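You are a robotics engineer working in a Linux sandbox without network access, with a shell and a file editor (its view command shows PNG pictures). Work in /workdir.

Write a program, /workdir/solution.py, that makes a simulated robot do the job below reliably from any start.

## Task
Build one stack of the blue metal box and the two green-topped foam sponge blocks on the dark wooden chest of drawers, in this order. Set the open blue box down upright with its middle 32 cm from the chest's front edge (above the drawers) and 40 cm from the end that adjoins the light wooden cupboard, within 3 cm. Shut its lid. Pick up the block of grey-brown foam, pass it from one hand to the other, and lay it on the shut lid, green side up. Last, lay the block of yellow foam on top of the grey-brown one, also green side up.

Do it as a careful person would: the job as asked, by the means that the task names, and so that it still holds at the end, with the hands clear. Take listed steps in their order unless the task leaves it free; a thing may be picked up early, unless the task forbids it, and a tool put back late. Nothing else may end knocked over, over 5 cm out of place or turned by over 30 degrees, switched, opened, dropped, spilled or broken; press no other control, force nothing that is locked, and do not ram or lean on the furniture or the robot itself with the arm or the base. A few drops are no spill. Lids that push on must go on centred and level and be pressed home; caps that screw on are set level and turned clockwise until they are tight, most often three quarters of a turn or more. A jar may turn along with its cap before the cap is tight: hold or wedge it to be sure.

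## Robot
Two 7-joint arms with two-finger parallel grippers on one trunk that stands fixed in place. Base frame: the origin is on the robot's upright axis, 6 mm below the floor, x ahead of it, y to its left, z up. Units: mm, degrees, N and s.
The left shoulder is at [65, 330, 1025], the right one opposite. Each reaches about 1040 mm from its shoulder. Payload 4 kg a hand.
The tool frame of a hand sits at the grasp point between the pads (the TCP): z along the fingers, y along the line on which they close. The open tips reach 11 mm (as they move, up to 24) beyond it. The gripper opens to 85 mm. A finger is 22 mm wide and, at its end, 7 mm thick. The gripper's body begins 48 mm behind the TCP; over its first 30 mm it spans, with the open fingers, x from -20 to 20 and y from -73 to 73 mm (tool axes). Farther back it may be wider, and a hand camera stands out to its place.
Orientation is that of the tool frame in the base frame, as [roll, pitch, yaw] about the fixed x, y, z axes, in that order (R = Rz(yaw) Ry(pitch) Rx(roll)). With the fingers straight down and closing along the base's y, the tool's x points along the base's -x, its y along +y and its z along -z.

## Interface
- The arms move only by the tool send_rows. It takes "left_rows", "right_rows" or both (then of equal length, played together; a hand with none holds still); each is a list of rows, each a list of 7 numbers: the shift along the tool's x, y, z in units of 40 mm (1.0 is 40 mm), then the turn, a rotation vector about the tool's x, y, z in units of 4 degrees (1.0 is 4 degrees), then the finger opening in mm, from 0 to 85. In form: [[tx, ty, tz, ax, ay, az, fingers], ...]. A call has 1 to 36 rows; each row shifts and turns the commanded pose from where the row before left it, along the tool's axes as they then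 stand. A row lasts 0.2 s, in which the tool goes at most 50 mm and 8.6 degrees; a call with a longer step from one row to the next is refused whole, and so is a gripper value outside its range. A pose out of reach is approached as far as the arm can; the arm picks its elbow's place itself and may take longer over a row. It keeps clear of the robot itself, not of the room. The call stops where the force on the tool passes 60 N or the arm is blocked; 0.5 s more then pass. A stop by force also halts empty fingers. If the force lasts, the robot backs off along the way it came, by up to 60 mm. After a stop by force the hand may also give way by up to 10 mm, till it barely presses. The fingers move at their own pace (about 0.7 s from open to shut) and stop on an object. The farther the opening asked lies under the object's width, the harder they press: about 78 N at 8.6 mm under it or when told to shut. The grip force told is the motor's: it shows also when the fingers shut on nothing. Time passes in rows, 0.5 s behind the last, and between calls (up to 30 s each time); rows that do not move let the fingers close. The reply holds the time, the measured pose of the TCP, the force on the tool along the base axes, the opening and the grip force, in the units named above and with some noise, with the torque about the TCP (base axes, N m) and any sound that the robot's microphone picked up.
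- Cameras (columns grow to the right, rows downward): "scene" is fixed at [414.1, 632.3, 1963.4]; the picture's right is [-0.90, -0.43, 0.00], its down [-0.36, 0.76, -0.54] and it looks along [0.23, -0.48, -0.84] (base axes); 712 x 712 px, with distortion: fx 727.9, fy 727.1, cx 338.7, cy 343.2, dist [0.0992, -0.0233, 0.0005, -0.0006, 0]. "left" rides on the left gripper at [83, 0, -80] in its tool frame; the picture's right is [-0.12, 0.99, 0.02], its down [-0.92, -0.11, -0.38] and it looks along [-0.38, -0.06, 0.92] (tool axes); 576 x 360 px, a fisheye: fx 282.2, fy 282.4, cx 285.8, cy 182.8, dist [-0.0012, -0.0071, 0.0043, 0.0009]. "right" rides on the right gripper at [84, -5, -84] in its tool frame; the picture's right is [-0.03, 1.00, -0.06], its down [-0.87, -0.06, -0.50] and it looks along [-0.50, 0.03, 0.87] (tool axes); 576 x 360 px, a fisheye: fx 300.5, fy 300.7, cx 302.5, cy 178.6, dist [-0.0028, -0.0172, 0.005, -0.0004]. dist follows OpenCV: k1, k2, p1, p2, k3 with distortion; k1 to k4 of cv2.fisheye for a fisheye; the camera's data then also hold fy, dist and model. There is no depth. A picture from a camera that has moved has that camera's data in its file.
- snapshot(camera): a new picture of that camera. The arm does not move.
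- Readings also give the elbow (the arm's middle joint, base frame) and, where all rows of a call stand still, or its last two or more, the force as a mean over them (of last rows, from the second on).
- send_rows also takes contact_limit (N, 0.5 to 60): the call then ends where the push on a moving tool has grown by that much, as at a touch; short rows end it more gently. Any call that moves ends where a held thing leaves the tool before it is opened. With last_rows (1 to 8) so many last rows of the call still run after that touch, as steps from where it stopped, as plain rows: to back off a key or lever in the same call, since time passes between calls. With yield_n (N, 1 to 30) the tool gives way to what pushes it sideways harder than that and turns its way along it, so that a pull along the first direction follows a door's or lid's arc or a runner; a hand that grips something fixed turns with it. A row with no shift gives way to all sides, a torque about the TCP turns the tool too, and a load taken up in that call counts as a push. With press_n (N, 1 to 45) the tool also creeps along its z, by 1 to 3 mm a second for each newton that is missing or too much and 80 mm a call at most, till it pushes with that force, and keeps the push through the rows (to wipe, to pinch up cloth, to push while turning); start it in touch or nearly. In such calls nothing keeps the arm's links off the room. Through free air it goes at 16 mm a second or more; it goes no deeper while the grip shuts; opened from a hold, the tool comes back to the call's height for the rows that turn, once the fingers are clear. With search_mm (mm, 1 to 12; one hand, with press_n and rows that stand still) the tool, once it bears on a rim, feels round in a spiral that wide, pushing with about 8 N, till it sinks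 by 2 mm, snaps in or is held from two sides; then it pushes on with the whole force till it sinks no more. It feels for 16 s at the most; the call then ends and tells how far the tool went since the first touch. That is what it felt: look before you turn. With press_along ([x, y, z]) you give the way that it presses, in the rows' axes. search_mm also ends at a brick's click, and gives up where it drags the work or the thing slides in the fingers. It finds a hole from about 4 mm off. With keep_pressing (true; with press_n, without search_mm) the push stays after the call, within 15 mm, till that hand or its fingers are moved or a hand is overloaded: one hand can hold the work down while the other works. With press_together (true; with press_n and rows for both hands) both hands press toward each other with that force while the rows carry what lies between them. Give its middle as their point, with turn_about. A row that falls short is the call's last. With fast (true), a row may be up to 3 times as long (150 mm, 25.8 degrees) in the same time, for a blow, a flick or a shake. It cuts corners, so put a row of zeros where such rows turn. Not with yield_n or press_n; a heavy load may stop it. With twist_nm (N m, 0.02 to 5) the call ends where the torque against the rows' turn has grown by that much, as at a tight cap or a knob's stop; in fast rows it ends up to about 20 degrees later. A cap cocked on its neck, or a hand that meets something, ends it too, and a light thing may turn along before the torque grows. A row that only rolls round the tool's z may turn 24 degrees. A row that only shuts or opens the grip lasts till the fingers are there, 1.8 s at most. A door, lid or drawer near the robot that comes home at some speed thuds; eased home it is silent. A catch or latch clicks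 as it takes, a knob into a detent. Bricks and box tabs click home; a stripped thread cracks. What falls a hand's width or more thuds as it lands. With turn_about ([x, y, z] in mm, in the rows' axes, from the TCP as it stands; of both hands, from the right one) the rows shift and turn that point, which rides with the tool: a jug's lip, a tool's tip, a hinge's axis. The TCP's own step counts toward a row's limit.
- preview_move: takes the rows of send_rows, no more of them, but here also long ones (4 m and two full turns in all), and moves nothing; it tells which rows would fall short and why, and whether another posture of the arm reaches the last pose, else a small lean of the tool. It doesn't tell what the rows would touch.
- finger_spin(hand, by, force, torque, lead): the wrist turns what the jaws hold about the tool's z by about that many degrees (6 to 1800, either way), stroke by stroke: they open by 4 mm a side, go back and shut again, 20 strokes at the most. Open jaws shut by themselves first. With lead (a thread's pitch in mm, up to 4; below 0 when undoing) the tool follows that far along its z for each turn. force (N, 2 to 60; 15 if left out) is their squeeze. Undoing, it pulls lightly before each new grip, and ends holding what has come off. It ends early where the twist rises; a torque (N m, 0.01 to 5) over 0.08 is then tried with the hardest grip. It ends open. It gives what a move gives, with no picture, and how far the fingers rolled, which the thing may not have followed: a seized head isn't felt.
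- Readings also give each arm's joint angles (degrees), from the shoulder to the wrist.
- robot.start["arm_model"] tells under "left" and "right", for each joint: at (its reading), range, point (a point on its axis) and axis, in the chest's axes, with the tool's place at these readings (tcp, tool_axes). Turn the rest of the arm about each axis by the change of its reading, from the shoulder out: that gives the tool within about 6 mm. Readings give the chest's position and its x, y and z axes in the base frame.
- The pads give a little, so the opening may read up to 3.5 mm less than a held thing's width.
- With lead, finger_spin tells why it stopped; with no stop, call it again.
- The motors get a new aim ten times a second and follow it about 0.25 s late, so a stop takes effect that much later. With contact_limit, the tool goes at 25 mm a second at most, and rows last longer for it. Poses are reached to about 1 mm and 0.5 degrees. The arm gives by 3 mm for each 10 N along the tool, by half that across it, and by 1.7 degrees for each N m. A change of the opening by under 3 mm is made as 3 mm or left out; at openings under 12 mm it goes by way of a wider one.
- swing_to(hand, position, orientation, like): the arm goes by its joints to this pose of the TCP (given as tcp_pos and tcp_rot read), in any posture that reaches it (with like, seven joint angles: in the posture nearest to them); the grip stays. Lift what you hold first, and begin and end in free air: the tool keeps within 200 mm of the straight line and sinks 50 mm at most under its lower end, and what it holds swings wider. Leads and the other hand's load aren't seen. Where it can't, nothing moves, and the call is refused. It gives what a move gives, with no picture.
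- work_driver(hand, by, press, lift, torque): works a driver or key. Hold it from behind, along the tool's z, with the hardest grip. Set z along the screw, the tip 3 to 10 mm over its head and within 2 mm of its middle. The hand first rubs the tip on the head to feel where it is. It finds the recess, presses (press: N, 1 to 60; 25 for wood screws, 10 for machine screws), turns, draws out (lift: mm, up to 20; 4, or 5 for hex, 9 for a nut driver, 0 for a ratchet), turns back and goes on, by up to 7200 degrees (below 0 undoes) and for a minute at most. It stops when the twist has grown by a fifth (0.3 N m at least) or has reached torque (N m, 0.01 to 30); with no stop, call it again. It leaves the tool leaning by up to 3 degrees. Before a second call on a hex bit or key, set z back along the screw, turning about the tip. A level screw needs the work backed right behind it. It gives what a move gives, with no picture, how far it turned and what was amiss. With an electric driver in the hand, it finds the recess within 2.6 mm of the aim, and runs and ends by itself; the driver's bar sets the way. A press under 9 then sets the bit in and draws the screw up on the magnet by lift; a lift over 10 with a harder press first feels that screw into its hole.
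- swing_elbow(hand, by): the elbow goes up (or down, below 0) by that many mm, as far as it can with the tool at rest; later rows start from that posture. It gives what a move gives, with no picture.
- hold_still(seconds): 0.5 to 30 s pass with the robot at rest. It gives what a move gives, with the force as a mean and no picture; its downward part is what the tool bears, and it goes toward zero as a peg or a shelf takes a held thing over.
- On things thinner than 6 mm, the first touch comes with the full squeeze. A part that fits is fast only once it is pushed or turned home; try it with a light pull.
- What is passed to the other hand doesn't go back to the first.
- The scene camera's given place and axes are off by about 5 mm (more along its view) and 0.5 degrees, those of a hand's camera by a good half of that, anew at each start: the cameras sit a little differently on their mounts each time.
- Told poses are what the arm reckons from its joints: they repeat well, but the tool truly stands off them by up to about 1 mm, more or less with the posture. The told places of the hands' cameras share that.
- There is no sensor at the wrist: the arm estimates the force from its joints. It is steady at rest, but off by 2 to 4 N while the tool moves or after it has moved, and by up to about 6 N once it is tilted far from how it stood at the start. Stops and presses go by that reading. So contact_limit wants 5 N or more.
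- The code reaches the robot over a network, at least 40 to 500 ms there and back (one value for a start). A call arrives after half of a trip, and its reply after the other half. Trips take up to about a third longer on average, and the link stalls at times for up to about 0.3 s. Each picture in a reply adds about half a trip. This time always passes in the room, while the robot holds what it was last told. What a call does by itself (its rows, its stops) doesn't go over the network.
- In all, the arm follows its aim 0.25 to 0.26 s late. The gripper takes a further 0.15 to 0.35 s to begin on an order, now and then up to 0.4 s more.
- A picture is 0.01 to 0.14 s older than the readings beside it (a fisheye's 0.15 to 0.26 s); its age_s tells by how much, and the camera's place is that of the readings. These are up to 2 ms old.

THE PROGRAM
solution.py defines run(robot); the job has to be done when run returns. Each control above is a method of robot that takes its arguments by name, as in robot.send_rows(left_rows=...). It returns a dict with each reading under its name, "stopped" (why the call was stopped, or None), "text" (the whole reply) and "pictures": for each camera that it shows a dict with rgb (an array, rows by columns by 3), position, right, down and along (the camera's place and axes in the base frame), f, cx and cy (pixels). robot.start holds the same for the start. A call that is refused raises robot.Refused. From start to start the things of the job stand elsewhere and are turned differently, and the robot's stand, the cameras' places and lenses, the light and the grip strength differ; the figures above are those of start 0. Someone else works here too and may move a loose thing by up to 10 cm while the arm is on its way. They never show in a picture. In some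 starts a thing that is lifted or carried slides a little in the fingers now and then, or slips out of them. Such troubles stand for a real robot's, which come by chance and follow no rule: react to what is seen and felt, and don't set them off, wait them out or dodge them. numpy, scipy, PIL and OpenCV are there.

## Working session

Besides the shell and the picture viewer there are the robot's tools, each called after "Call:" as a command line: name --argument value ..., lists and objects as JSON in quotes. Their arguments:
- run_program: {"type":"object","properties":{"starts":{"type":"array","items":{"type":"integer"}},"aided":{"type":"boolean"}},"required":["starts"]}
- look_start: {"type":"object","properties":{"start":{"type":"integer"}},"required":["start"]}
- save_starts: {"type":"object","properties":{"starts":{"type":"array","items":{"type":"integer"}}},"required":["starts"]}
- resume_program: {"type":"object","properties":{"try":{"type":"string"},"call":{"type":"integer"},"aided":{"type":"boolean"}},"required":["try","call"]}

Start 0 reads:
time: 0.0
left_tcp_pos: [294.5, 234.4, 1243.2]
left_tcp_rot: [180.0, 0.1, -179.9]
left_force: [0.0, 0.0, 0.0]
left_ft_torque: [0.0, 0.0, 0.0]
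left_grip_width: 85.1
left_gripper_force: 0.1
left_joint angles: [86.2, -11.9, 47.2, 76.6, 9.4, 111.2, 143.8]
left_elbow: [61.9, 413.0, 1436.9]
right_tcp_pos: [375.1, -27.8, 1242.6]
right_tcp_rot: [-180.0, 0.0, -180.0]
right_force: [0.0, 0.0, 0.0]
right_ft_torque: [0.0, 0.0, 0.0]
right_grip_width: 85.1
right_gripper_force: 0.1
right_joint angles: [43.7, 21.3, 0.2, 43.2, -0.1, 115.5, 136.5]
right_elbow: [173.9, -228.0, 1417.0]
chest position: [-0.1, 0.1, 1024.9]
chest axes: [[1.0, 0.0002, 0.0], [-0.0002, 1.0, 0.0], [0.0, 0.0, 1.0]]
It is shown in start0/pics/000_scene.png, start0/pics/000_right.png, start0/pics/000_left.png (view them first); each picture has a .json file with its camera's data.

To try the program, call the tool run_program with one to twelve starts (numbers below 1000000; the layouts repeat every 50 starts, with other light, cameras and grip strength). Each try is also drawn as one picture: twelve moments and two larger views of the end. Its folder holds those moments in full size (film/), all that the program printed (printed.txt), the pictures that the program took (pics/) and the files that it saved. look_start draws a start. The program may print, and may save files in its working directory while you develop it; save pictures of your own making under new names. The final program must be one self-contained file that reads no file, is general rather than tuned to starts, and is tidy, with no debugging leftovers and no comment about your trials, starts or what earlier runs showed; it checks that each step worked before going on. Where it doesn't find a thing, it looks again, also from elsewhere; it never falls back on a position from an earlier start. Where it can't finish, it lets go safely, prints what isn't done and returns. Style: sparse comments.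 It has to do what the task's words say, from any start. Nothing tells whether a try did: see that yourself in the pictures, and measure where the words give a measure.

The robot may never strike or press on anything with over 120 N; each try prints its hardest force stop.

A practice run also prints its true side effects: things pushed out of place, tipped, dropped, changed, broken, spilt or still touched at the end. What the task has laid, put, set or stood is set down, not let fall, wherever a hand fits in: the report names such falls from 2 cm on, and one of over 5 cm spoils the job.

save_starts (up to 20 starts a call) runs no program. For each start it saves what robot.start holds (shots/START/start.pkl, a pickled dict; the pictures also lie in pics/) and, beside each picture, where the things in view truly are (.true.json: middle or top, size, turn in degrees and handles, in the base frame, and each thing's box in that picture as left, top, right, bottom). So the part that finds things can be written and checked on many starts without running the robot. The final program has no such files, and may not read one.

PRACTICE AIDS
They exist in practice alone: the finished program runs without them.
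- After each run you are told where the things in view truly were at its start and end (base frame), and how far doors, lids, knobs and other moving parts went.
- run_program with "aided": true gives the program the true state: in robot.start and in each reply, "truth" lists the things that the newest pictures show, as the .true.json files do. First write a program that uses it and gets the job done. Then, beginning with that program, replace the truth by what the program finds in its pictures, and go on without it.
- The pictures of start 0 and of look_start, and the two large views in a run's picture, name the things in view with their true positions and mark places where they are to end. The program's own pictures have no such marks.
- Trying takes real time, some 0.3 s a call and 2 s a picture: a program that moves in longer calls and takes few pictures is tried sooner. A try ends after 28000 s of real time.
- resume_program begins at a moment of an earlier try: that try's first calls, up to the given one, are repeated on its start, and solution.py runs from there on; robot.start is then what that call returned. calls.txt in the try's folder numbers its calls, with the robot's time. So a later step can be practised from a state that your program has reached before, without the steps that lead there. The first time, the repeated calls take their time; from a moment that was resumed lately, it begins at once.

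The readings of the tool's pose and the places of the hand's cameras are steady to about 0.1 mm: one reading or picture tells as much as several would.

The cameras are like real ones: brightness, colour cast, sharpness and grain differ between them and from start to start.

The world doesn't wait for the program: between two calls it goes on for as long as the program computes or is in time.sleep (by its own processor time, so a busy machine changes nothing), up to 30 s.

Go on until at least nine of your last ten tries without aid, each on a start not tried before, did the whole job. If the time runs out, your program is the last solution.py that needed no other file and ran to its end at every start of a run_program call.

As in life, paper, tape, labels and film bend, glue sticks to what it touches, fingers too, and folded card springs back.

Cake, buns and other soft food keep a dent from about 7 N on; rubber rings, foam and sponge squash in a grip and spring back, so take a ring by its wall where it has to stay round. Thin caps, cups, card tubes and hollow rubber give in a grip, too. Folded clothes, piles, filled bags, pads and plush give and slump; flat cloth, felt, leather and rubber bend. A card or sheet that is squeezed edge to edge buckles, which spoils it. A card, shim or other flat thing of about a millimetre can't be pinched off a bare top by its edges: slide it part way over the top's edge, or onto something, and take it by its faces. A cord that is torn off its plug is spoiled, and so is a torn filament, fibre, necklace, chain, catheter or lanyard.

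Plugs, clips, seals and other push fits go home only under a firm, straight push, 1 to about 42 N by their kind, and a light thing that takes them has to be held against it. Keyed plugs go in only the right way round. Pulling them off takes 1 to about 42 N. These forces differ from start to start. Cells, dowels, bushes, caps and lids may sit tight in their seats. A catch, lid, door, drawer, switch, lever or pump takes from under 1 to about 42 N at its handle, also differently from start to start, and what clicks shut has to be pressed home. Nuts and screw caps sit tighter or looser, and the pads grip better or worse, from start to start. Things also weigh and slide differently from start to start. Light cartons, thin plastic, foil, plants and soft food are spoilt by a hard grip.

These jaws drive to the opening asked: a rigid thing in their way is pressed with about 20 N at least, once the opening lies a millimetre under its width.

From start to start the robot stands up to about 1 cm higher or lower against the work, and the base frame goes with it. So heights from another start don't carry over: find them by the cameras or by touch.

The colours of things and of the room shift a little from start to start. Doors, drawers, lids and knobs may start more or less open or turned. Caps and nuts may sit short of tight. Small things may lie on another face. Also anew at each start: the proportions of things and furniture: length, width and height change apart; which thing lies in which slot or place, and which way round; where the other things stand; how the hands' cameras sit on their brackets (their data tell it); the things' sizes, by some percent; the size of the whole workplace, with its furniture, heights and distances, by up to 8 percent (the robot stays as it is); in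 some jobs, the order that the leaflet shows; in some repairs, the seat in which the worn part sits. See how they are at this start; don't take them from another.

```bash
cd /workdir; ls -laR . | head -50; cat start0/pics/*.json; nproc; python3 -c "import cv2, scipy, numpy; print(cv2.__version__, scipy.__version__, numpy.__version__)"; pip list 2>/dev/null
```

```text
.:
total 16
drwxr-xr-x  4 agent agent 4096 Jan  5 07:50 .
drwxr-xr-x 22 root  root  4096 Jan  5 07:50 ..
drwxr-xr-x  2 agent agent 4096 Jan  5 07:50 pics
drwxr-xr-x  3 agent agent 4096 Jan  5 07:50 start0

./pics:
total 8
drwxr-xr-x 2 agent agent 4096 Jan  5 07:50 .
drwxr-xr-x 4 agent agent 4096 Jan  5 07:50 ..

./start0:
total 12
drwxr-xr-x 3 agent agent 4096 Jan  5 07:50 .
drwxr-xr-x 4 agent agent 4096 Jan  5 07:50 ..
drwxr-xr-x 2 agent agent 4096 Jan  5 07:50 pics

./start0/pics:
total 1360
drwxr-xr-x 2 agent agent   4096 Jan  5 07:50 .
drwxr-xr-x 3 agent agent   4096 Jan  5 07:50 ..
-rw-r--r-- 1 agent agent    275 Jan  1  1970 000_left.json
-rw-r--r-- 1 agent agent 317647 Jan  1  1970 000_left.png
-rw-r--r-- 1 agent agent    273 Jan  1  1970 000_right.json
-rw-r--r-- 1 agent agent 314082 Jan  1  1970 000_right.png
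-rw-r--r-- 1 agent agent    275 Jan  1  1970 000_scene.json
-rw-r--r-- 1 agent agent 736079 Jan  1  1970 000_scene.png
{"position": [211.3, 234.4, 1323.3], "right": [0.1196, 0.9927, -0.0185], "down": [0.9179, -0.1034, 0.3833], "along": [0.3786, -0.0628, -0.9234], "f": 282.2, "cx": 285.8, "cy": 182.8, "fy": 282.4, "dist": [-0.0012, -0.0071, 0.0043, 0.0009], "model": "fisheye", "age_s": 0.171}{"position": [290.7, -33.0, 1327.0], "right": [0.0339, 0.9979, 0.0569], "down": [0.8651, -0.0578, 0.4981], "along": [0.5004, 0.0323, -0.8653], "f": 300.5, "cx": 302.5, "cy": 178.6, "fy": 300.7, "dist": [-0.0028, -0.0172, 0.005, -0.0004], "model": "fisheye", "age_s": 0.216}{"position": [414.1, 632.3, 1963.4], "right": [-0.9041, -0.4272, 0.0], "down": [-0.3609, 0.7637, -0.5353], "along": [0.2287, -0.484, -0.8446], "f": 727.9, "cx": 338.7, "cy": 343.2, "fy": 727.1, "dist": [0.0992, -0.0233, 0.0005, -0.0006, 0], "model": "radial", "age_s": 0.071}2
4.12.0 1.16.1 2.3.5
```

View /workdir/start0/pics/000_scene.png

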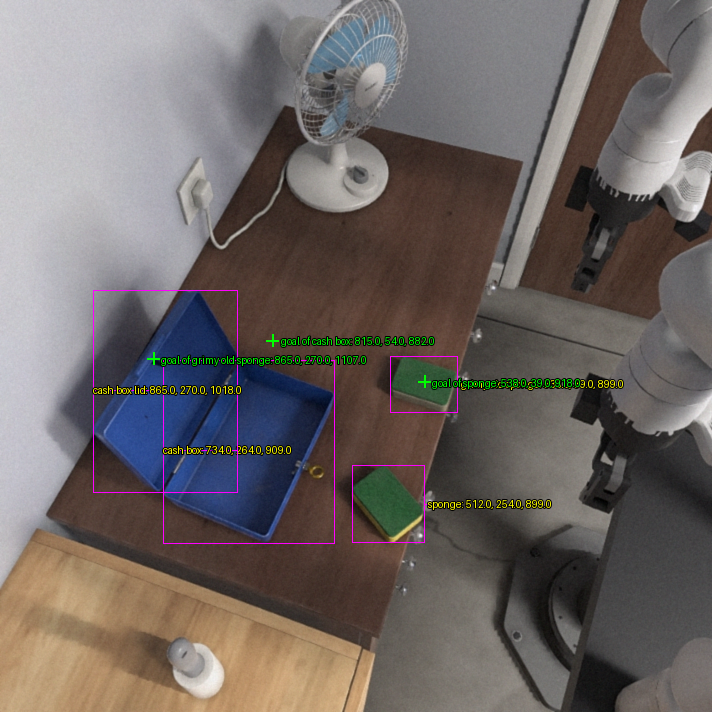

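View /workdir/start0/pics/000_right.png

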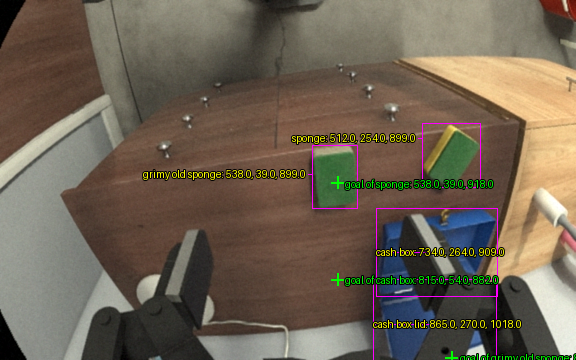

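View /workdir/start0/pics/000_left.png

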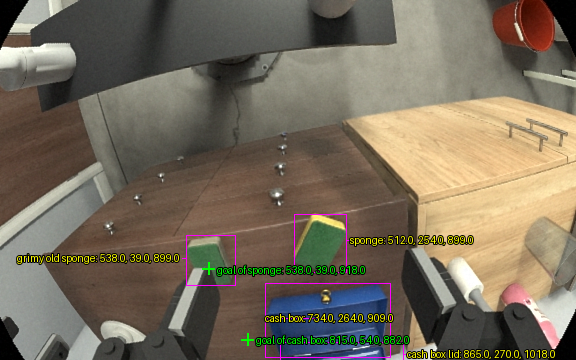

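Call:
save_starts --starts '[0,1,2,3,4,5,6,7,8,9,10,11,12,13,14,15,16,17,18,19]'

```text
shots/0: start.pkl, pics/000_scene.true.json, pics/000_right.true.json, pics/000_left.true.json
shots/1: start.pkl, pics/000_scene.true.json, pics/000_right.true.json, pics/000_left.true.json
shots/2: start.pkl, pics/000_scene.true.json, pics/000_right.true.json, pics/000_left.true.json
shots/3: start.pkl, pics/000_scene.true.json, pics/000_right.true.json, pics/000_left.true.json
shots/4: start.pkl, pics/000_scene.true.json, pics/000_right.true.json, pics/000_left.true.json
shots/5: start.pkl, pics/000_scene.true.json, pics/000_right.true.json, pics/000_left.true.json
shots/6: start.pkl, pics/000_scene.true.json, pics/000_right.true.json, pics/000_left.true.json
shots/7: start.pkl, pics/000_scene.true.json, pics/000_right.true.json, pics/000_left.true.json
shots/8: start.pkl, pics/000_scene.true.json, pics/000_right.true.json, pics/000_left.true.json
shots/9: start.pkl, pics/000_scene.true.json, pics/000_right.true.json, pics/000_left.true.json
shots/10: start.pkl, pics/000_scene.true.json, pics/000_right.true.json, pics/000_left.true.json
shots/11: start.pkl, pics/000_scene.true.json, pics/000_right.true.json, pics/000_left.true.json
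shots/12: start.pkl, pics/000_scene.true.json, pics/000_right.true.json, pics/000_left.true.json
shots/13: start.pkl, pics/000_scene.true.json, pics/000_right.true.json, pics/000_left.true.json
shots/14: start.pkl, pics/000_scene.true.json, pics/000_right.true.json, pics/000_left.true.json
shots/15: start.pkl, pics/000_scene.true.json, pics/000_right.true.json, pics/000_left.true.json
shots/16: start.pkl, pics/000_scene.true.json, pics/000_right.true.json, pics/000_left.true.json
shots/17: start.pkl, pics/000_scene.true.json, pics/000_right.true.json, pics/000_left.true.json
shots/18: start.pkl, pics/000_scene.true.json, pics/000_right.true.json, pics/000_left.true.json
shots/19: start.pkl, pics/000_scene.true.json, pics/000_right.true.json, pics/000_left.true.json
```

```bash
cd /workdir; ls -R shots | head -30; cat shots/0/pics/*true.json
```

```text
shots:
0
1
10
11
12
13
14
15
16
17
18
19
2
3
4
5
6
7
8
9

shots/0:
pics
start.pkl

shots/0/pics:
000_left.json
000_left.png
000_left.true.json
{"time_s": 0.0, "things": [{"name": "cash box", "centre": [734.0, 264.0, 909.0], "size": [253.0, 170.0, 54.0], "yaw": -88.0, "tilt": 0, "foot_top_z": [882.0, 936.0], "box": [265, 283, 390, 357]}, {"name": "packing chest top", "top": [762.0, -33.0, 882.0], "size": [966.0, 518.0], "yaw": -84.0}, {"name": "cash box lid", "centre": [865.0, 270.0, 1018.0], "handles": [[872.0, 270.0, 1105.0]], "moves": "turns", "axis": [-0.04, 1.0, 0.0], "pivot": [821.0, 268.0, 937.0], "now": 105.0, "shut_open": [0.0, 105.0], "box": [280, 342, 403, 402]}, {"name": "grimy old sponge", "centre": [538.0, 39.0, 899.0], "corners": [[581.0, 73.0, 900.0], [490.0, 65.0, 912.0], [496.0, 4.0, 885.0], [587.0, 13.0, 885.0]], "top_z": 915.0, "box": [186, 235, 235, 285]}, {"name": "sponge", "centre": [512.0, 254.0, 899.0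], "corners": [[486.0, 302.0, 899.0], [458.0, 247.0, 912.0], [539.0, 206.0, 885.0], [567.0, 260.0, 885.0]], "top_z": 915.0, "box": [294, 214, 346, 272]}]}{"time_s": 0.0, "things": [{"name": "cash box", "centre": [734.0, 264.0, 909.0], "size": [253.0, 170.0, 54.0], "yaw": -88.0, "tilt": 0, "foot_top_z": [882.0, 936.0], "box": [376, 208, 497, 296]}, {"name": "packing chest top", "top": [762.0, -33.0, 882.0], "size": [966.0, 518.0], "yaw": -84.0}, {"name": "cash box lid", "centre": [865.0, 270.0, 1018.0], "handles": [[872.0, 270.0, 1105.0]], "moves": "turns", "axis": [-0.04, 1.0, 0.0], "pivot": [821.0, 268.0, 937.0], "now": 105.0, "shut_open": [0.0, 105.0], "box": [373, 279, 496, 370]}, {"name": "grimy old sponge", "centre": [538.0, 39.0, 899.0], "corners": [[581.0, 73.0, 900.0], [490.0, 65.0, 912.0], [496.0, 4.0, 885.0], [587.0, 13.0, 885.0]], "top_z": 915.0, "box": [312, 145, 357, 208]}, {"name": "sponge", "centre": [512.0, 254.0, 899.0], "corners": [[486.0, 302.0, 899.0], [458.0, 247.0, 912.0], [539.0, 206.0, 885.0], [567.0, 260.0, 885.0]], "top_z": 915.0, "box": [422, 123, 480, 187]}]}{"time_s": 0.0, "things": [{"name": "cash box", "centre": [734.0, 264.0, 909.0], "size": [253.0, 170.0, 54.0], "yaw": -88.0, "tilt": 0, "foot_top_z": [882.0, 936.0], "box": [163, 360, 334, 543]}, {"name": "packing chest top", "top": [762.0, -33.0, 882.0], "size": [966.0, 518.0], "yaw": -84.0}, {"name": "cash box lid", "centre": [865.0, 270.0, 1018.0], "handles": [[872.0, 270.0, 1105.0]], "moves": "turns", "axis": [-0.04, 1.0, 0.0], "pivot": [821.0, 268.0, 937.0], "now": 105.0, "shut_open": [0.0, 105.0], "box": [93, 290, 237, 492]}, {"name": "grimy old sponge", "centre": [538.0, 39.0, 899.0], "corners": [[581.0, 73.0, 900.0], [490.0, 65.0, 912.0], [496.0, 4.0, 885.0], [587.0, 13.0, 885.0]],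 "top_z": 915.0, "box": [390, 356, 457, 412]}, {"name": "sponge", "centre": [512.0, 254.0, 899.0], "corners": [[486.0, 302.0, 899.0], [458.0, 247.0, 912.0], [539.0, 206.0, 885.0], [567.0, 260.0, 885.0]], "top_z": 915.0, "box": [352, 465, 424, 542]}]}
```

```bash
cd /workdir; mkdir -p dev view; cat > dev/mont.py <<'E'
import sys, cv2, numpy as np
def mont(files, out, cols, scale=1.0):
    ims=[]
    for f in files:
        im=cv2.imread(f) if isinstance(f,str) else f
        if scale!=1: im=cv2.resize(im,None,fx=scale,fy=scale,interpolation=cv2.INTER_AREA if scale<1 else cv2.INTER_CUBIC)
        if isinstance(f,str): cv2.putText(im,f[-34:],(4,14),0,0.45,(0,255,255),1)
        ims.append(im)
    h=max(i.shape[0] for i in ims); w=max(i.shape[1] for i in ims)
    rows=(len(ims)+cols-1)//cols
    M=np.zeros((rows*h,cols*w,3),np.uint8)
    for k,i in enumerate(ims): M[k//cols*h:k//cols*h+i.shape[0],k%cols*w:k%cols*w+i.shape[1]]=i
    cv2.imwrite(out,M)
if __name__=='__main__':
    mont(sys.argv[4:],sys.argv[1],int(sys.argv[2]),float(sys.argv[3]))
E
python3 dev/mont.py view/m1.png 3 0.8 shots/{1,2,3,4,5,6,7,8,9}/pics/000_scene.png
python3 dev/mont.py view/m2.png 3 0.8 shots/{10,11,12,13,14,15,16,17,18}/pics/000_scene.png
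python3 - <<'E'
import pickle, json
s=pickle.load(open('shots/0/start.pkl','rb'))
for k,v in s.items():
    if k=='pictures':
        for c,p in v.items(): print(c,{a:(b if a!='rgb' else b.shape) for a,b in p.items()})
    else: print(k,v)
for i in range(20):
    print('---',i)
    s=pickle.load(open(f'shots/{i}/start.pkl','rb'))
    print(s['left_tcp_pos'],s['right_tcp_pos'],s['pictures']['scene']['position'])
    for t in json.load(open(f'shots/{i}/pics/000_scene.true.json'))['things']:
        t.pop('box',0); t.pop('moves',0); print(' ',*[f'{k}={v}' for k,v in t.items()])
E
```

```text
stopped None
text time: 0.0
left_tcp_pos: [294.5, 234.4, 1243.2]
left_tcp_rot: [180.0, 0.1, -179.9]
left_force: [0.0, 0.0, 0.0]
left_ft_torque: [0.0, 0.0, 0.0]
left_grip_width: 85.1
left_gripper_force: 0.1
left_joint angles: [86.2, -11.9, 47.2, 76.6, 9.4, 111.2, 143.8]
left_elbow: [61.9, 413.0, 1436.9]
right_tcp_pos: [375.1, -27.8, 1242.6]
right_tcp_rot: [-180.0, 0.0, -180.0]
right_force: [0.0, 0.0, 0.0]
right_ft_torque: [0.0, 0.0, 0.0]
right_grip_width: 85.1
right_gripper_force: 0.1
right_joint angles: [43.7, 21.3, 0.2, 43.2, -0.1, 115.5, 136.5]
right_elbow: [173.9, -228.0, 1417.0]
chest position: [-0.1, 0.1, 1024.9]
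chest axes: [[1.0, 0.0002, 0.0], [-0.0002, 1.0, 0.0], [0.0, 0.0, 1.0]]
time 0.0
left_tcp_pos [294.5, 234.4, 1243.2]
left_tcp_rot [180.0, 0.1, -179.9]
left_force [0.0, 0.0, 0.0]
left_ft_torque [0.0, 0.0, 0.0]
left_grip_width 85.1
left_gripper_force 0.1
left_joint angles [86.2, -11.9, 47.2, 76.6, 9.4, 111.2, 143.8]
left_elbow [61.9, 413.0, 1436.9]
right_tcp_pos [375.1, -27.8, 1242.6]
right_tcp_rot [-180.0, 0.0, -180.0]
right_force [0.0, 0.0, 0.0]
right_ft_torque [0.0, 0.0, 0.0]
right_grip_width 85.1
right_gripper_force 0.1
right_joint angles [43.7, 21.3, 0.2, 43.2, -0.1, 115.5, 136.5]
right_elbow [173.9, -228.0, 1417.0]
chest position [-0.1, 0.1, 1024.9]
chest axes [[1.0, 0.0002, 0.0], [-0.0002, 1.0, 0.0], [0.0, 0.0, 1.0]]
scene {'position': array([ 414.1,  632.3, 1963.4]), 'right': array([-0.9041, -0.4272,  0.    ]), 'down': array([-0.3609,  0.7637, -0.5353]), 'along': array([ 0.2287, -0.484 , -0.8446]), 'f': 727.9, 'cx': 338.7, 'cy': 343.2, 'fy': 727.1, 'dist': array([ 0.0992, -0.0233,  0.0005, -0.0006,  0.    ]), 'model': 'radial', 'age_s': 0.071, 'rgb': (712, 712, 3)}
right {'position': array([ 290.7,  -33. , 1327. ]), 'right': array([0.0339, 0.9979, 0.0569]), 'down': array([ 0.8651, -0.0578,  0.4981]), 'along': array([ 0.5004,  0.0323, -0.8653]), 'f': 300.5, 'cx': 302.5, 'cy': 178.6, 'fy': 300.7, 'dist': array([-0.0028, -0.0172,  0.005 , -0.0004]), 'model': 'fisheye', 'age_s': 0.216, 'rgb': (360, 576, 3)}
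left {'position': array([ 211.3,  234.4, 1323.3]), 'right': array([ 0.1196,  0.9927, -0.0185]), 'down': array([ 0.9179, -0.1034,  0.3833]), 'along': array([ 0.3786, -0.0628, -0.9234]), 'f': 282.2, 'cx': 285.8, 'cy': 182.8, 'fy': 282.4, 'dist': array([-0.0012, -0.0071,  0.0043,  0.0009]), 'model': 'fisheye', 'age_s': 0.171, 'rgb': (360, 576, 3)}
arm_model {'left': {'at': [86.22, -11.93, 47.23, 76.6, 9.38, 111.24, 143.77], 'range': [[-175.0, 175.0], [-126.0, 126.0], [-175.0, 175.0], [2.0, 145.0], [-175.0, 175.0], [-117.0, 117.0], [-175.0, 175.0]], 'point': [[60.0, 330.0, -128.4], [65.4, 330.4, 0.0], [68.9, 374.2, 205.8], [62.0, 412.7, 412.6], [214.7, 293.2, 489.3], [294.2, 234.8, 527.8], [294.3, 234.6, 360.4]], 'axis': [[0.0, 0.0, -1.0], [0.9978, 0.066, 0.0], [-0.0136, 0.2063, 0.9784], [0.6302, 0.7614, -0.1518], [0.752, -0.55, 0.3633], [0.5904, 0.8071, 0.0], [0.0009, -0.0007, -1.0]], 'slides': [False, False, False, False, False, False, False], 'tcp': [294.4, 234.5, 218.3], 'tool_axes': [[-1.0, -0.0009, -0.0009], [-0.0009, 1.0, -0.0007], [0.0009, -0.0007, -1.0]]}, 'right': {'at': [43.72, 21.32, 0.23, 43.17, -0.08, 115.53, 136.45], 'range': [[-175.0, 175.0], [-126.0, 126.0], [-175.0, 175.0], [2.0, 145.0], [-175.0, 175.0], [-117.0, 117.0], [-175.0, 175.0]], 'point': [[60.0, -330.0, -128.4], [63.7, -333.9, 0.0], [123.4, -285.6, 196.0], [174.3, -228.1, 392.0], [306.2, -93.9, 481.7], [375.4, -27.9, 527.4], [375.2, -27.8, 359.9]], 'axis': [[0.0, 0.0, 1.0], [-0.6912, 0.7227, 0.0], [-0.2627, -0.2513, -0.9316], [-0.6885, 0.7252, -0.0014], [-0.654, -0.6218, -0.4308], [-0.689, 0.7248, -0.0001], [0.0001, 0.0003, 1.0]], 'slides': [False, False, False, False, False, False, False], 'tcp': [375.2, -27.9, 217.9], 'tool_axes': [[-1.0, -0.0001, 0.0001], [-0.0001, 1.0, -0.0003], [-0.0001, -0.0003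, -1.0]]}}
--- 0
[294.5, 234.4, 1243.2] [375.1, -27.8, 1242.6] [ 414.1  632.3 1963.4]
  name=cash box centre=[734.0, 264.0, 909.0] size=[253.0, 170.0, 54.0] yaw=-88.0 tilt=0 foot_top_z=[882.0, 936.0]
  name=packing chest top top=[762.0, -33.0, 882.0] size=[966.0, 518.0] yaw=-84.0
  name=cash box lid centre=[865.0, 270.0, 1018.0] handles=[[872.0, 270.0, 1105.0]] axis=[-0.04, 1.0, 0.0] pivot=[821.0, 268.0, 937.0] now=105.0 shut_open=[0.0, 105.0]
  name=grimy old sponge centre=[538.0, 39.0, 899.0] corners=[[581.0, 73.0, 900.0], [490.0, 65.0, 912.0], [496.0, 4.0, 885.0], [587.0, 13.0, 885.0]] top_z=915.0
  name=sponge centre=[512.0, 254.0, 899.0] corners=[[486.0, 302.0, 899.0], [458.0, 247.0, 912.0], [539.0, 206.0, 885.0], [567.0, 260.0, 885.0]] top_z=915.0
--- 1
[347.2, 143.4, 1210.6] [352.5, -130.7, 1232.0] [ 938.4 -825.6 1913.9]
  name=cash box centre=[728.0, 169.0, 878.0] size=[254.0, 170.0, 52.0] yaw=-74.0 tilt=0 foot_top_z=[852.0, 904.0]
  name=packing chest top top=[778.0, -143.0, 852.0] size=[948.0, 508.0] yaw=-87.0
  name=cash box lid centre=[854.0, 206.0, 987.0] handles=[[861.0, 208.0, 1073.0]] axis=[-0.28, 0.96, 0.0] pivot=[812.0, 194.0, 905.0] now=105.0 shut_open=[0.0, 105.0]
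  name=grimy old sponge centre=[571.0, -235.0, 868.0] corners=[[609.0, -197.0, 855.0], [521.0, -214.0, 881.0], [533.0, -273.0, 855.0], [621.0, -255.0, 855.0]] top_z=884.0
  name=sponge centre=[597.0, -14.0, 868.0] corners=[[593.0, 39.0, 855.0], [548.0, -38.0, 855.0], [600.0, -68.0, 855.0], [645.0, 9.0, 869.0]] top_z=884.0
  name=small brass cash box key centre=[629.0, 140.0, 884.0] size=[29.0, 25.0, 6.0] yaw=16.0 tilt=0 foot_top_z=[881.0, 887.0]
  name=cash box lock centre=[650.0, 149.0, 883.0] handles=[[626.0, 139.0, 884.0]] axis=[0.96, 0.28, 0.0] pivot=[647.0, 146.0, 884.0] now=-0.0 shut_open=[0.0, 90.0]
--- 2
[340.6, 159.8, 1211.9] [343.6, -153.1, 1211.9] [ 651.7  650.2 1793.1]
  name=cash box centre=[814.0, 117.0, 878.0] size=[254.0, 171.0, 52.0] yaw=-83.0 tilt=0 foot_top_z=[852.0, 904.0]
  name=packing chest top top=[764.0, -210.0, 852.0] size=[948.0, 508.0] yaw=-96.0
  name=cash box lid centre=[944.0, 134.0, 987.0] handles=[[951.0, 135.0, 1074.0]] axis=[-0.13, 0.99, 0.0] pivot=[901.0, 128.0, 906.0] now=105.0 shut_open=[0.0, 105.0]
  name=grimy old sponge centre=[521.0, -355.0, 868.0] corners=[[548.0, -309.0, 855.0], [488.0, -312.0, 855.0], [493.0, -402.0, 869.0], [553.0, -398.0, 855.0]] top_z=884.0
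  name=sponge centre=[613.0, 57.0, 868.0] corners=[[599.0, 109.0, 855.0], [559.0, 64.0, 855.0], [627.0, 5.0, 869.0], [666.0, 50.0, 855.0]] top_z=884.0
--- 3
[313.7, 207.8, 1217.5] [370.5, -61.9, 1217.7] [ 705.1 -704.6 1996.6]
  name=cash box centre=[806.0, 273.0, 889.0] size=[246.0, 165.0, 53.0] yaw=-86.0 tilt=0 foot_top_z=[863.0, 916.0]
  name=packing chest top top=[848.0, -40.0, 863.0] size=[948.0, 508.0] yaw=-83.0
  name=cash box lid centre=[934.0, 283.0, 996.0] handles=[[940.0, 283.0, 1080.0]] axis=[-0.07, 1.0, 0.0] pivot=[891.0, 280.0, 917.0] now=105.0 shut_open=[0.0, 105.0]
  name=grimy old sponge centre=[683.0, -139.0, 879.0] corners=[[690.0, -86.0, 866.0], [630.0, -152.0, 866.0], [675.0, -192.0, 880.0], [735.0, -126.0, 892.0]] top_z=894.0
  name=sponge centre=[610.0, 359.0, 879.0] corners=[[621.0, 412.0, 866.0], [557.0, 349.0, 866.0], [600.0, 306.0, 880.0], [663.0, 370.0, 892.0]] top_z=894.0
--- 4
[350.5, 135.9, 1217.2] [343.8, -152.5, 1253.7] [ 367.1 -827.7 1965.7]
  name=cash box centre=[775.0, 66.0, 887.0] size=[250.0, 168.0, 52.0] yaw=-90.0 tilt=0 foot_top_z=[861.0, 913.0]
  name=packing chest top top=[746.0, -215.0, 861.0] size=[948.0, 508.0] yaw=-95.0
  name=cash box lid centre=[905.0, 67.0, 994.0] handles=[[912.0, 67.0, 1080.0]] axis=[-0.01, 1.0, 0.0] pivot=[861.0, 67.0, 914.0] now=105.0 shut_open=[0.0, 105.0]
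  name=grimy old sponge centre=[527.0, -177.0, 877.0] corners=[[490.0, -138.0, 878.0], [477.0, -197.0, 890.0], [564.0, -216.0, 864.0], [577.0, -158.0, 864.0]] top_z=893.0
  name=sponge centre=[599.0, 199.0, 877.0] corners=[[602.0, 253.0, 864.0], [550.0, 222.0, 878.0], [596.0, 145.0, 890.0], [648.0, 176.0, 864.0]] top_z=893.0
--- 5
[353.2, 129.6, 1210.0] [337.0, -168.3, 1209.8] [ 466.2  549.5 1872.6]
  name=cash box centre=[839.0, 88.0, 879.0] size=[249.0, 168.0, 53.0] yaw=-98.0 tilt=0 foot_top_z=[853.0, 906.0]
  name=packing chest top top=[801.0, -202.0, 853.0] size=[948.0, 508.0] yaw=-95.0
  name=cash box lid centre=[968.0, 70.0, 987.0] handles=[[974.0, 70.0, 1072.0]] axis=[0.14, 0.99, 0.0] pivot=[924.0, 77.0, 907.0] now=105.0 shut_open=[0.0, 105.0]
  name=grimy old sponge centre=[585.0, -320.0, 869.0] corners=[[595.0, -267.0, 869.0], [539.0, -291.0, 856.0], [575.0, -373.0, 856.0], [630.0, -350.0, 856.0]] top_z=884.0
  name=sponge centre=[672.0, 3.0, 869.0] corners=[[668.0, 56.0, 869.0], [621.0, 20.0, 856.0], [676.0, -51.0, 856.0], [723.0, -14.0, 856.0]] top_z=884.0
--- 6
[286.9, 596.7, 1229.7] [354.0, -127.9, 1230.8] [1019.1 -600.5 2047.2]
  name=cash box centre=[794.0, 206.0, 896.0] size=[253.0, 170.0, 53.0] yaw=-79.0 tilt=0 foot_top_z=[870.0, 923.0]
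  name=packing chest top top=[841.0, -92.0, 870.0] size=[948.0, 508.0] yaw=-84.0
  name=cash box lid centre=[923.0, 230.0, 1005.0] handles=[[930.0, 231.0, 1092.0]] axis=[-0.18, 0.98, 0.0] pivot=[880.0, 222.0, 924.0] now=105.0 shut_open=[0.0, 105.0]
  name=grimy old sponge centre=[694.0, -235.0, 886.0] corners=[[679.0, -183.0, 873.0], [641.0, -229.0, 887.0], [709.0, -287.0, 899.0], [748.0, -241.0, 873.0]] top_z=901.0
  name=sponge centre=[602.0, 224.0, 886.0] corners=[[590.0, 276.0, 873.0], [559.0, 192.0, 873.0], [615.0, 171.0, 873.0], [646.0, 255.0, 887.0]] top_z=901.0
--- 7
[294.4, 234.5, 1278.9] [373.1, -47.1, 1223.6] [ 534.4  695.7 1881.9]
  name=cash box centre=[784.0, 261.0, 891.0] size=[252.0, 169.0, 53.0] yaw=-89.0 tilt=0 foot_top_z=[865.0, 918.0]
  name=packing chest top top=[792.0, -55.0, 865.0] size=[948.0, 508.0] yaw=-84.0
  name=cash box lid centre=[915.0, 264.0, 999.0] handles=[[922.0, 264.0, 1086.0]] axis=[-0.02, 1.0, 0.0] pivot=[871.0, 263.0, 919.0] now=105.0 shut_open=[0.0, 105.0]
  name=grimy old sponge centre=[640.0, -105.0, 881.0] corners=[[629.0, -52.0, 882.0], [595.0, -135.0, 894.0], [650.0, -157.0, 882.0], [684.0, -74.0, 868.0]] top_z=896.0
  name=sponge centre=[552.0, 257.0, 881.0] corners=[[577.0, 304.0, 882.0], [498.0, 262.0, 868.0], [527.0, 209.0, 882.0], [606.0, 252.0, 894.0]] top_z=896.0
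--- 8
[359.9, 107.3, 1210.4] [331.4, -178.4, 1209.9] [ 632.6  544.3 1850.1]
  name=cash box centre=[782.0, 49.0, 878.0] size=[251.0, 169.0, 52.0] yaw=-90.0 tilt=0 foot_top_z=[852.0, 904.0]
  name=packing chest top top=[777.0, -255.0, 852.0] size=[948.0, 508.0] yaw=-96.0
  name=cash box lid centre=[913.0, 49.0, 986.0] handles=[[920.0, 49.0, 1072.0]] axis=[0.0, 1.0, 0.0] pivot=[869.0, 49.0, 906.0] now=105.0 shut_open=[0.0, 105.0]
  name=grimy old sponge centre=[580.0, -524.0, 868.0] corners=[[571.0, -471.0, 855.0], [535.0, -553.0, 855.0], [590.0, -577.0, 855.0], [626.0, -495.0, 869.0]] top_z=884.0
  name=sponge centre=[616.0, 124.0, 868.0] corners=[[578.0, 163.0, 855.0], [565.0, 105.0, 855.0], [653.0, 86.0, 869.0], [666.0, 144.0, 855.0]] top_z=884.0
--- 9
[303.5, 222.2, 1213.0] [367.9, -78.5, 1213.4] [ 816.4  583.5 1968.2]
  name=cash box centre=[777.0, 215.0, 882.0] size=[250.0, 168.0, 54.0] yaw=-91.0 tilt=0 foot_top_z=[855.0, 909.0]
  name=packing chest top top=[789.0, -81.0, 855.0] size=[948.0, 508.0] yaw=-91.0
  name=cash box lid centre=[907.0, 213.0, 990.0] handles=[[914.0, 213.0, 1076.0]] axis=[0.01, 1.0, 0.0] pivot=[863.0, 214.0, 910.0] now=105.0 shut_open=[0.0, 105.0]
  name=grimy old sponge centre=[590.0, -271.0, 871.0] corners=[[604.0, -219.0, 858.0], [537.0, -278.0, 858.0], [576.0, -323.0, 858.0], [643.0, -264.0, 872.0]] top_z=887.0
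  name=sponge centre=[598.0, 348.0, 871.0] corners=[[638.0, 383.0, 858.0], [550.0, 372.0, 858.0], [557.0, 312.0, 872.0], [646.0, 323.0, 884.0]] top_z=887.0
--- 10
[322.1, 194.0, 1218.7] [363.2, -96.7, 1219.1] [ 781.3  711.9 1850.4]
  name=cash box centre=[831.0, 233.0, 886.0] size=[252.0, 169.0, 54.0] yaw=-94.0 tilt=0 foot_top_z=[859.0, 913.0]
  name=packing chest top top=[835.0, -84.0, 859.0] size=[948.0, 508.0] yaw=-85.0
  name=cash box lid centre=[962.0, 223.0, 995.0] handles=[[968.0, 223.0, 1081.0]] axis=[0.08, 1.0, 0.0] pivot=[917.0, 227.0, 914.0] now=105.0 shut_open=[0.0, 105.0]
  name=grimy old sponge centre=[698.0, -1.0, 875.0] corners=[[696.0, 53.0, 876.0], [648.0, 18.0, 862.0], [700.0, -55.0, 862.0], [749.0, -20.0, 862.0]] top_z=891.0
  name=sponge centre=[652.0, 327.0, 875.0] corners=[[647.0, 380.0, 862.0], [601.0, 342.0, 862.0], [658.0, 273.0, 876.0], [704.0, 311.0, 862.0]] top_z=891.0
--- 11
[345.8, 149.0, 1243.1] [362.8, -98.5, 1209.7] [ 833.8  592.4 1894.7]
  name=cash box centre=[818.0, 156.0, 880.0] size=[249.0, 167.0, 52.0] yaw=-88.0 tilt=0 foot_top_z=[854.0, 906.0]
  name=packing chest top top=[775.0, -145.0, 854.0] size=[948.0, 508.0] yaw=-93.0
  name=cash box lid centre=[947.0, 160.0, 987.0] handles=[[954.0, 161.0, 1072.0]] axis=[-0.03, 1.0, 0.0] pivot=[903.0, 159.0, 907.0] now=105.0 shut_open=[0.0, 105.0]
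  name=grimy old sponge centre=[560.0, -109.0, 870.0] corners=[[544.0, -57.0, 871.0], [506.0, -104.0, 883.0], [576.0, -160.0, 857.0], [613.0, -114.0, 857.0]] top_z=885.0
  name=sponge centre=[603.0, 60.0, 870.0] corners=[[639.0, 99.0, 857.0], [552.0, 78.0, 857.0], [567.0, 20.0, 871.0], [654.0, 41.0, 883.0]] top_z=885.0
--- 12
[348.1, 142.8, 1205.0] [343.6, -153.7, 1205.0] [ 479.1  583.9 2275.6]
  name=cash box centre=[760.0, 85.0, 877.0] size=[245.0, 165.0, 54.0] yaw=-107.0 tilt=0 foot_top_z=[850.0, 904.0]
  name=packing chest top top=[783.0, -223.0, 850.0] size=[948.0, 508.0] yaw=-94.0
  name=cash box lid centre=[883.0, 49.0, 983.0] handles=[[889.0, 47.0, 1068.0]] axis=[0.28, 0.96, 0.0] pivot=[841.0, 61.0, 905.0] now=105.0 shut_open=[0.0, 105.0]
  name=grimy old sponge centre=[661.0, -91.0, 866.0] corners=[[644.0, -40.0, 853.0], [620.0, -126.0, 867.0], [678.0, -142.0, 853.0], [701.0, -56.0, 853.0]] top_z=882.0
  name=sponge centre=[564.0, 14.0, 866.0] corners=[[543.0, 63.0, 867.0], [527.0, -25.0, 879.0], [585.0, -36.0, 867.0], [602.0, 52.0, 853.0]] top_z=882.0
  name=small brass cash box key centre=[664.0, 114.0, 883.0] size=[28.0, 24.0, 6.0] yaw=-17.0 tilt=0 foot_top_z=[880.0, 886.0]
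--- 13
[349.0, 139.5, 1242.9] [329.0, -182.7, 1242.7] [ 833.7  640.5 1773. ]
  name=cash box centre=[840.0, 50.0, 910.0] size=[251.0, 169.0, 53.0] yaw=-107.0 tilt=0 foot_top_z=[884.0, 937.0]
  name=packing chest top top=[779.0, -247.0, 884.0] size=[965.0, 517.0] yaw=-95.0
  name=cash box lid centre=[965.0, 12.0, 1019.0] handles=[[972.0, 10.0, 1105.0]] axis=[0.29, 0.96, 0.0] pivot=[923.0, 25.0, 939.0] now=105.0 shut_open=[0.0, 105.0]
  name=grimy old sponge centre=[555.0, -423.0, 900.0] corners=[[584.0, -376.0, 901.0], [523.0, -378.0, 887.0], [527.0, -469.0, 887.0], [588.0, -467.0, 887.0]] top_z=916.0
  name=sponge centre=[588.0, 172.0, 900.0] corners=[[580.0, 226.0, 913.0], [535.0, 185.0, 913.0], [596.0, 118.0, 887.0], [641.0, 159.0, 901.0]] top_z=916.0
--- 14
[320.4, 197.4, 1233.6] [358.3, -114.1, 1209.9] [ 317.   743.2 1800. ]
  name=cash box centre=[772.0, 273.0, 877.0] size=[252.0, 169.0, 53.0] yaw=-74.0 tilt=0 foot_top_z=[850.0, 904.0]
  name=packing chest top top=[742.0, -28.0, 850.0] size=[948.0, 508.0] yaw=-93.0
  name=cash box lid centre=[898.0, 310.0, 986.0] handles=[[904.0, 312.0, 1072.0]] axis=[-0.28, 0.96, 0.0] pivot=[855.0, 297.0, 905.0] now=105.0 shut_open=[0.0, 105.0]
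  name=grimy old sponge centre=[522.0, -305.0, 867.0] corners=[[553.0, -261.0, 854.0], [469.0, -292.0, 854.0], [490.0, -348.0, 868.0], [574.0, -317.0, 880.0]] top_z=882.0
  name=sponge centre=[606.0, 206.0, 867.0] corners=[[624.0, 257.0, 854.0], [566.0, 243.0, 868.0], [587.0, 156.0, 880.0], [645.0, 170.0, 868.0]] top_z=882.0
--- 15
[349.6, 139.9, 1211.1] [359.9, -109.0, 1238.9] [ 626.5  717.4 1773. ]
  name=cash box centre=[852.0, 171.0, 881.0] size=[248.0, 167.0, 54.0] yaw=-83.0 tilt=0 foot_top_z=[854.0, 908.0]
  name=packing chest top top=[835.0, -142.0, 854.0] size=[948.0, 508.0] yaw=-89.0
  name=cash box lid centre=[981.0, 187.0, 988.0] handles=[[987.0, 188.0, 1074.0]] axis=[-0.12, 0.99, 0.0] pivot=[937.0, 182.0, 909.0] now=105.0 shut_open=[0.0, 105.0]
  name=grimy old sponge centre=[680.0, -336.0, 870.0] corners=[[661.0, -285.0, 857.0], [626.0, -334.0, 857.0], [699.0, -386.0, 883.0], [734.0, -338.0, 857.0]] top_z=886.0
  name=sponge centre=[667.0, 251.0, 870.0] corners=[[676.0, 305.0, 857.0], [622.0, 280.0, 871.0], [658.0, 198.0, 883.0], [713.0, 223.0, 857.0]] top_z=886.0
--- 16
[303.5, 222.6, 1221.6] [358.6, -113.8, 1221.1] [ 799.4 -729.6 1982.9]
  name=cash box centre=[759.0, 229.0, 887.0] size=[254.0, 171.0, 53.0] yaw=-80.0 tilt=0 foot_top_z=[861.0, 914.0]
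  name=packing chest top top=[771.0, -85.0, 861.0] size=[948.0, 508.0] yaw=-87.0
  name=cash box lid centre=[889.0, 252.0, 997.0] handles=[[896.0, 254.0, 1084.0]] axis=[-0.17, 0.98, 0.0] pivot=[845.0, 245.0, 915.0] now=105.0 shut_open=[0.0, 105.0]
  name=grimy old sponge centre=[576.0, -249.0, 877.0] corners=[[587.0, -196.0, 878.0], [531.0, -218.0, 864.0], [564.0, -301.0, 864.0], [620.0, -279.0, 864.0]] top_z=893.0
  name=sponge centre=[582.0, 309.0, 877.0] corners=[[559.0, 358.0, 864.0], [546.0, 269.0, 878.0], [606.0, 261.0, 864.0], [618.0, 350.0, 864.0]] top_z=893.0
--- 17
[346.8, 145.6, 1204.7] [352.0, -131.4, 1205.2] [ 348.2  544.7 1774.2]
  name=cash box centre=[756.0, 97.0, 879.0] size=[243.0, 163.0, 52.0] yaw=-83.0 tilt=0 foot_top_z=[853.0, 906.0]
  name=packing chest top top=[758.0, -226.0, 853.0] size=[931.0, 499.0] yaw=-92.0
  name=cash box lid centre=[881.0, 113.0, 985.0] handles=[[888.0, 113.0, 1068.0]] axis=[-0.12, 0.99, 0.0] pivot=[839.0, 107.0, 907.0] now=105.0 shut_open=[0.0, 105.0]
  name=grimy old sponge centre=[631.0, -281.0, 869.0] corners=[[617.0, -230.0, 857.0], [588.0, -313.0, 870.0], [644.0, -332.0, 857.0], [673.0, -249.0, 857.0]] top_z=885.0
  name=sponge centre=[597.0, -59.0, 869.0] corners=[[609.0, -7.0, 870.0], [545.0, -67.0, 882.0], [584.0, -110.0, 857.0], [649.0, -51.0, 857.0]] top_z=885.0
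  name=small brass cash box key centre=[657.0, 85.0, 886.0] size=[28.0, 24.0, 6.0] yaw=7.0 tilt=0 foot_top_z=[883.0, 889.0]
--- 18
[355.6, 121.5, 1217.7] [351.5, -134.4, 1217.7] [ 621.4  624.9 1747. ]
  name=cash box centre=[802.0, 56.0, 889.0] size=[247.0, 166.0, 53.0] yaw=-96.0 tilt=0 foot_top_z=[863.0, 916.0]
  name=packing chest top top=[778.0, -271.0, 863.0] size=[948.0, 508.0] yaw=-96.0
  name=cash box lid centre=[930.0, 42.0, 996.0] handles=[[936.0, 41.0, 1081.0]] axis=[0.11, 0.99, 0.0] pivot=[886.0, 47.0, 917.0] now=105.0 shut_open=[0.0, 105.0]
  name=grimy old sponge centre=[628.0, -182.0, 879.0] corners=[[627.0, -128.0, 892.0], [578.0, -162.0, 866.0], [629.0, -236.0, 866.0], [678.0, -202.0, 880.0]] top_z=894.0
  name=sponge centre=[599.0, 132.0, 879.0] corners=[[632.0, 175.0, 892.0], [573.0, 179.0, 866.0], [566.0, 90.0, 866.0], [626.0, 86.0, 880.0]] top_z=894.0
--- 19
[277.5, 604.9, 1205.2] [356.4, -120.1, 1204.5] [ 478.6  816.7 1910.8]
  name=cash box centre=[712.0, 257.0, 879.0] size=[244.0, 164.0, 51.0] yaw=-97.0 tilt=0 foot_top_z=[853.0, 905.0]
  name=packing chest top top=[764.0, -58.0, 853.0] size=[930.0, 498.0] yaw=-84.0
  name=cash box lid centre=[838.0, 242.0, 984.0] handles=[[844.0, 241.0, 1068.0]] axis=[0.12, 0.99, 0.0] pivot=[795.0, 247.0, 906.0] now=105.0 shut_open=[0.0, 105.0]
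  name=grimy old sponge centre=[631.0, -322.0, 869.0] corners=[[603.0, -277.0, 882.0], [579.0, -330.0, 856.0], [659.0, -367.0, 856.0], [683.0, -314.0, 870.0]] top_z=884.0
  name=sponge centre=[510.0, 289.0, 869.0] corners=[[523.0, 340.0, 856.0], [457.0, 281.0, 882.0], [497.0, 237.0, 856.0], [562.0, 296.0, 856.0]] top_z=884.0
  name=measuring jug centre=[527.0, 681.0, 924.0] size=[182.0, 126.0, 141.0] yaw=48.0 tilt=0 foot_top_z=[853.0, 994.0] handles=[[583.0, 744.0, 931.0]]
```

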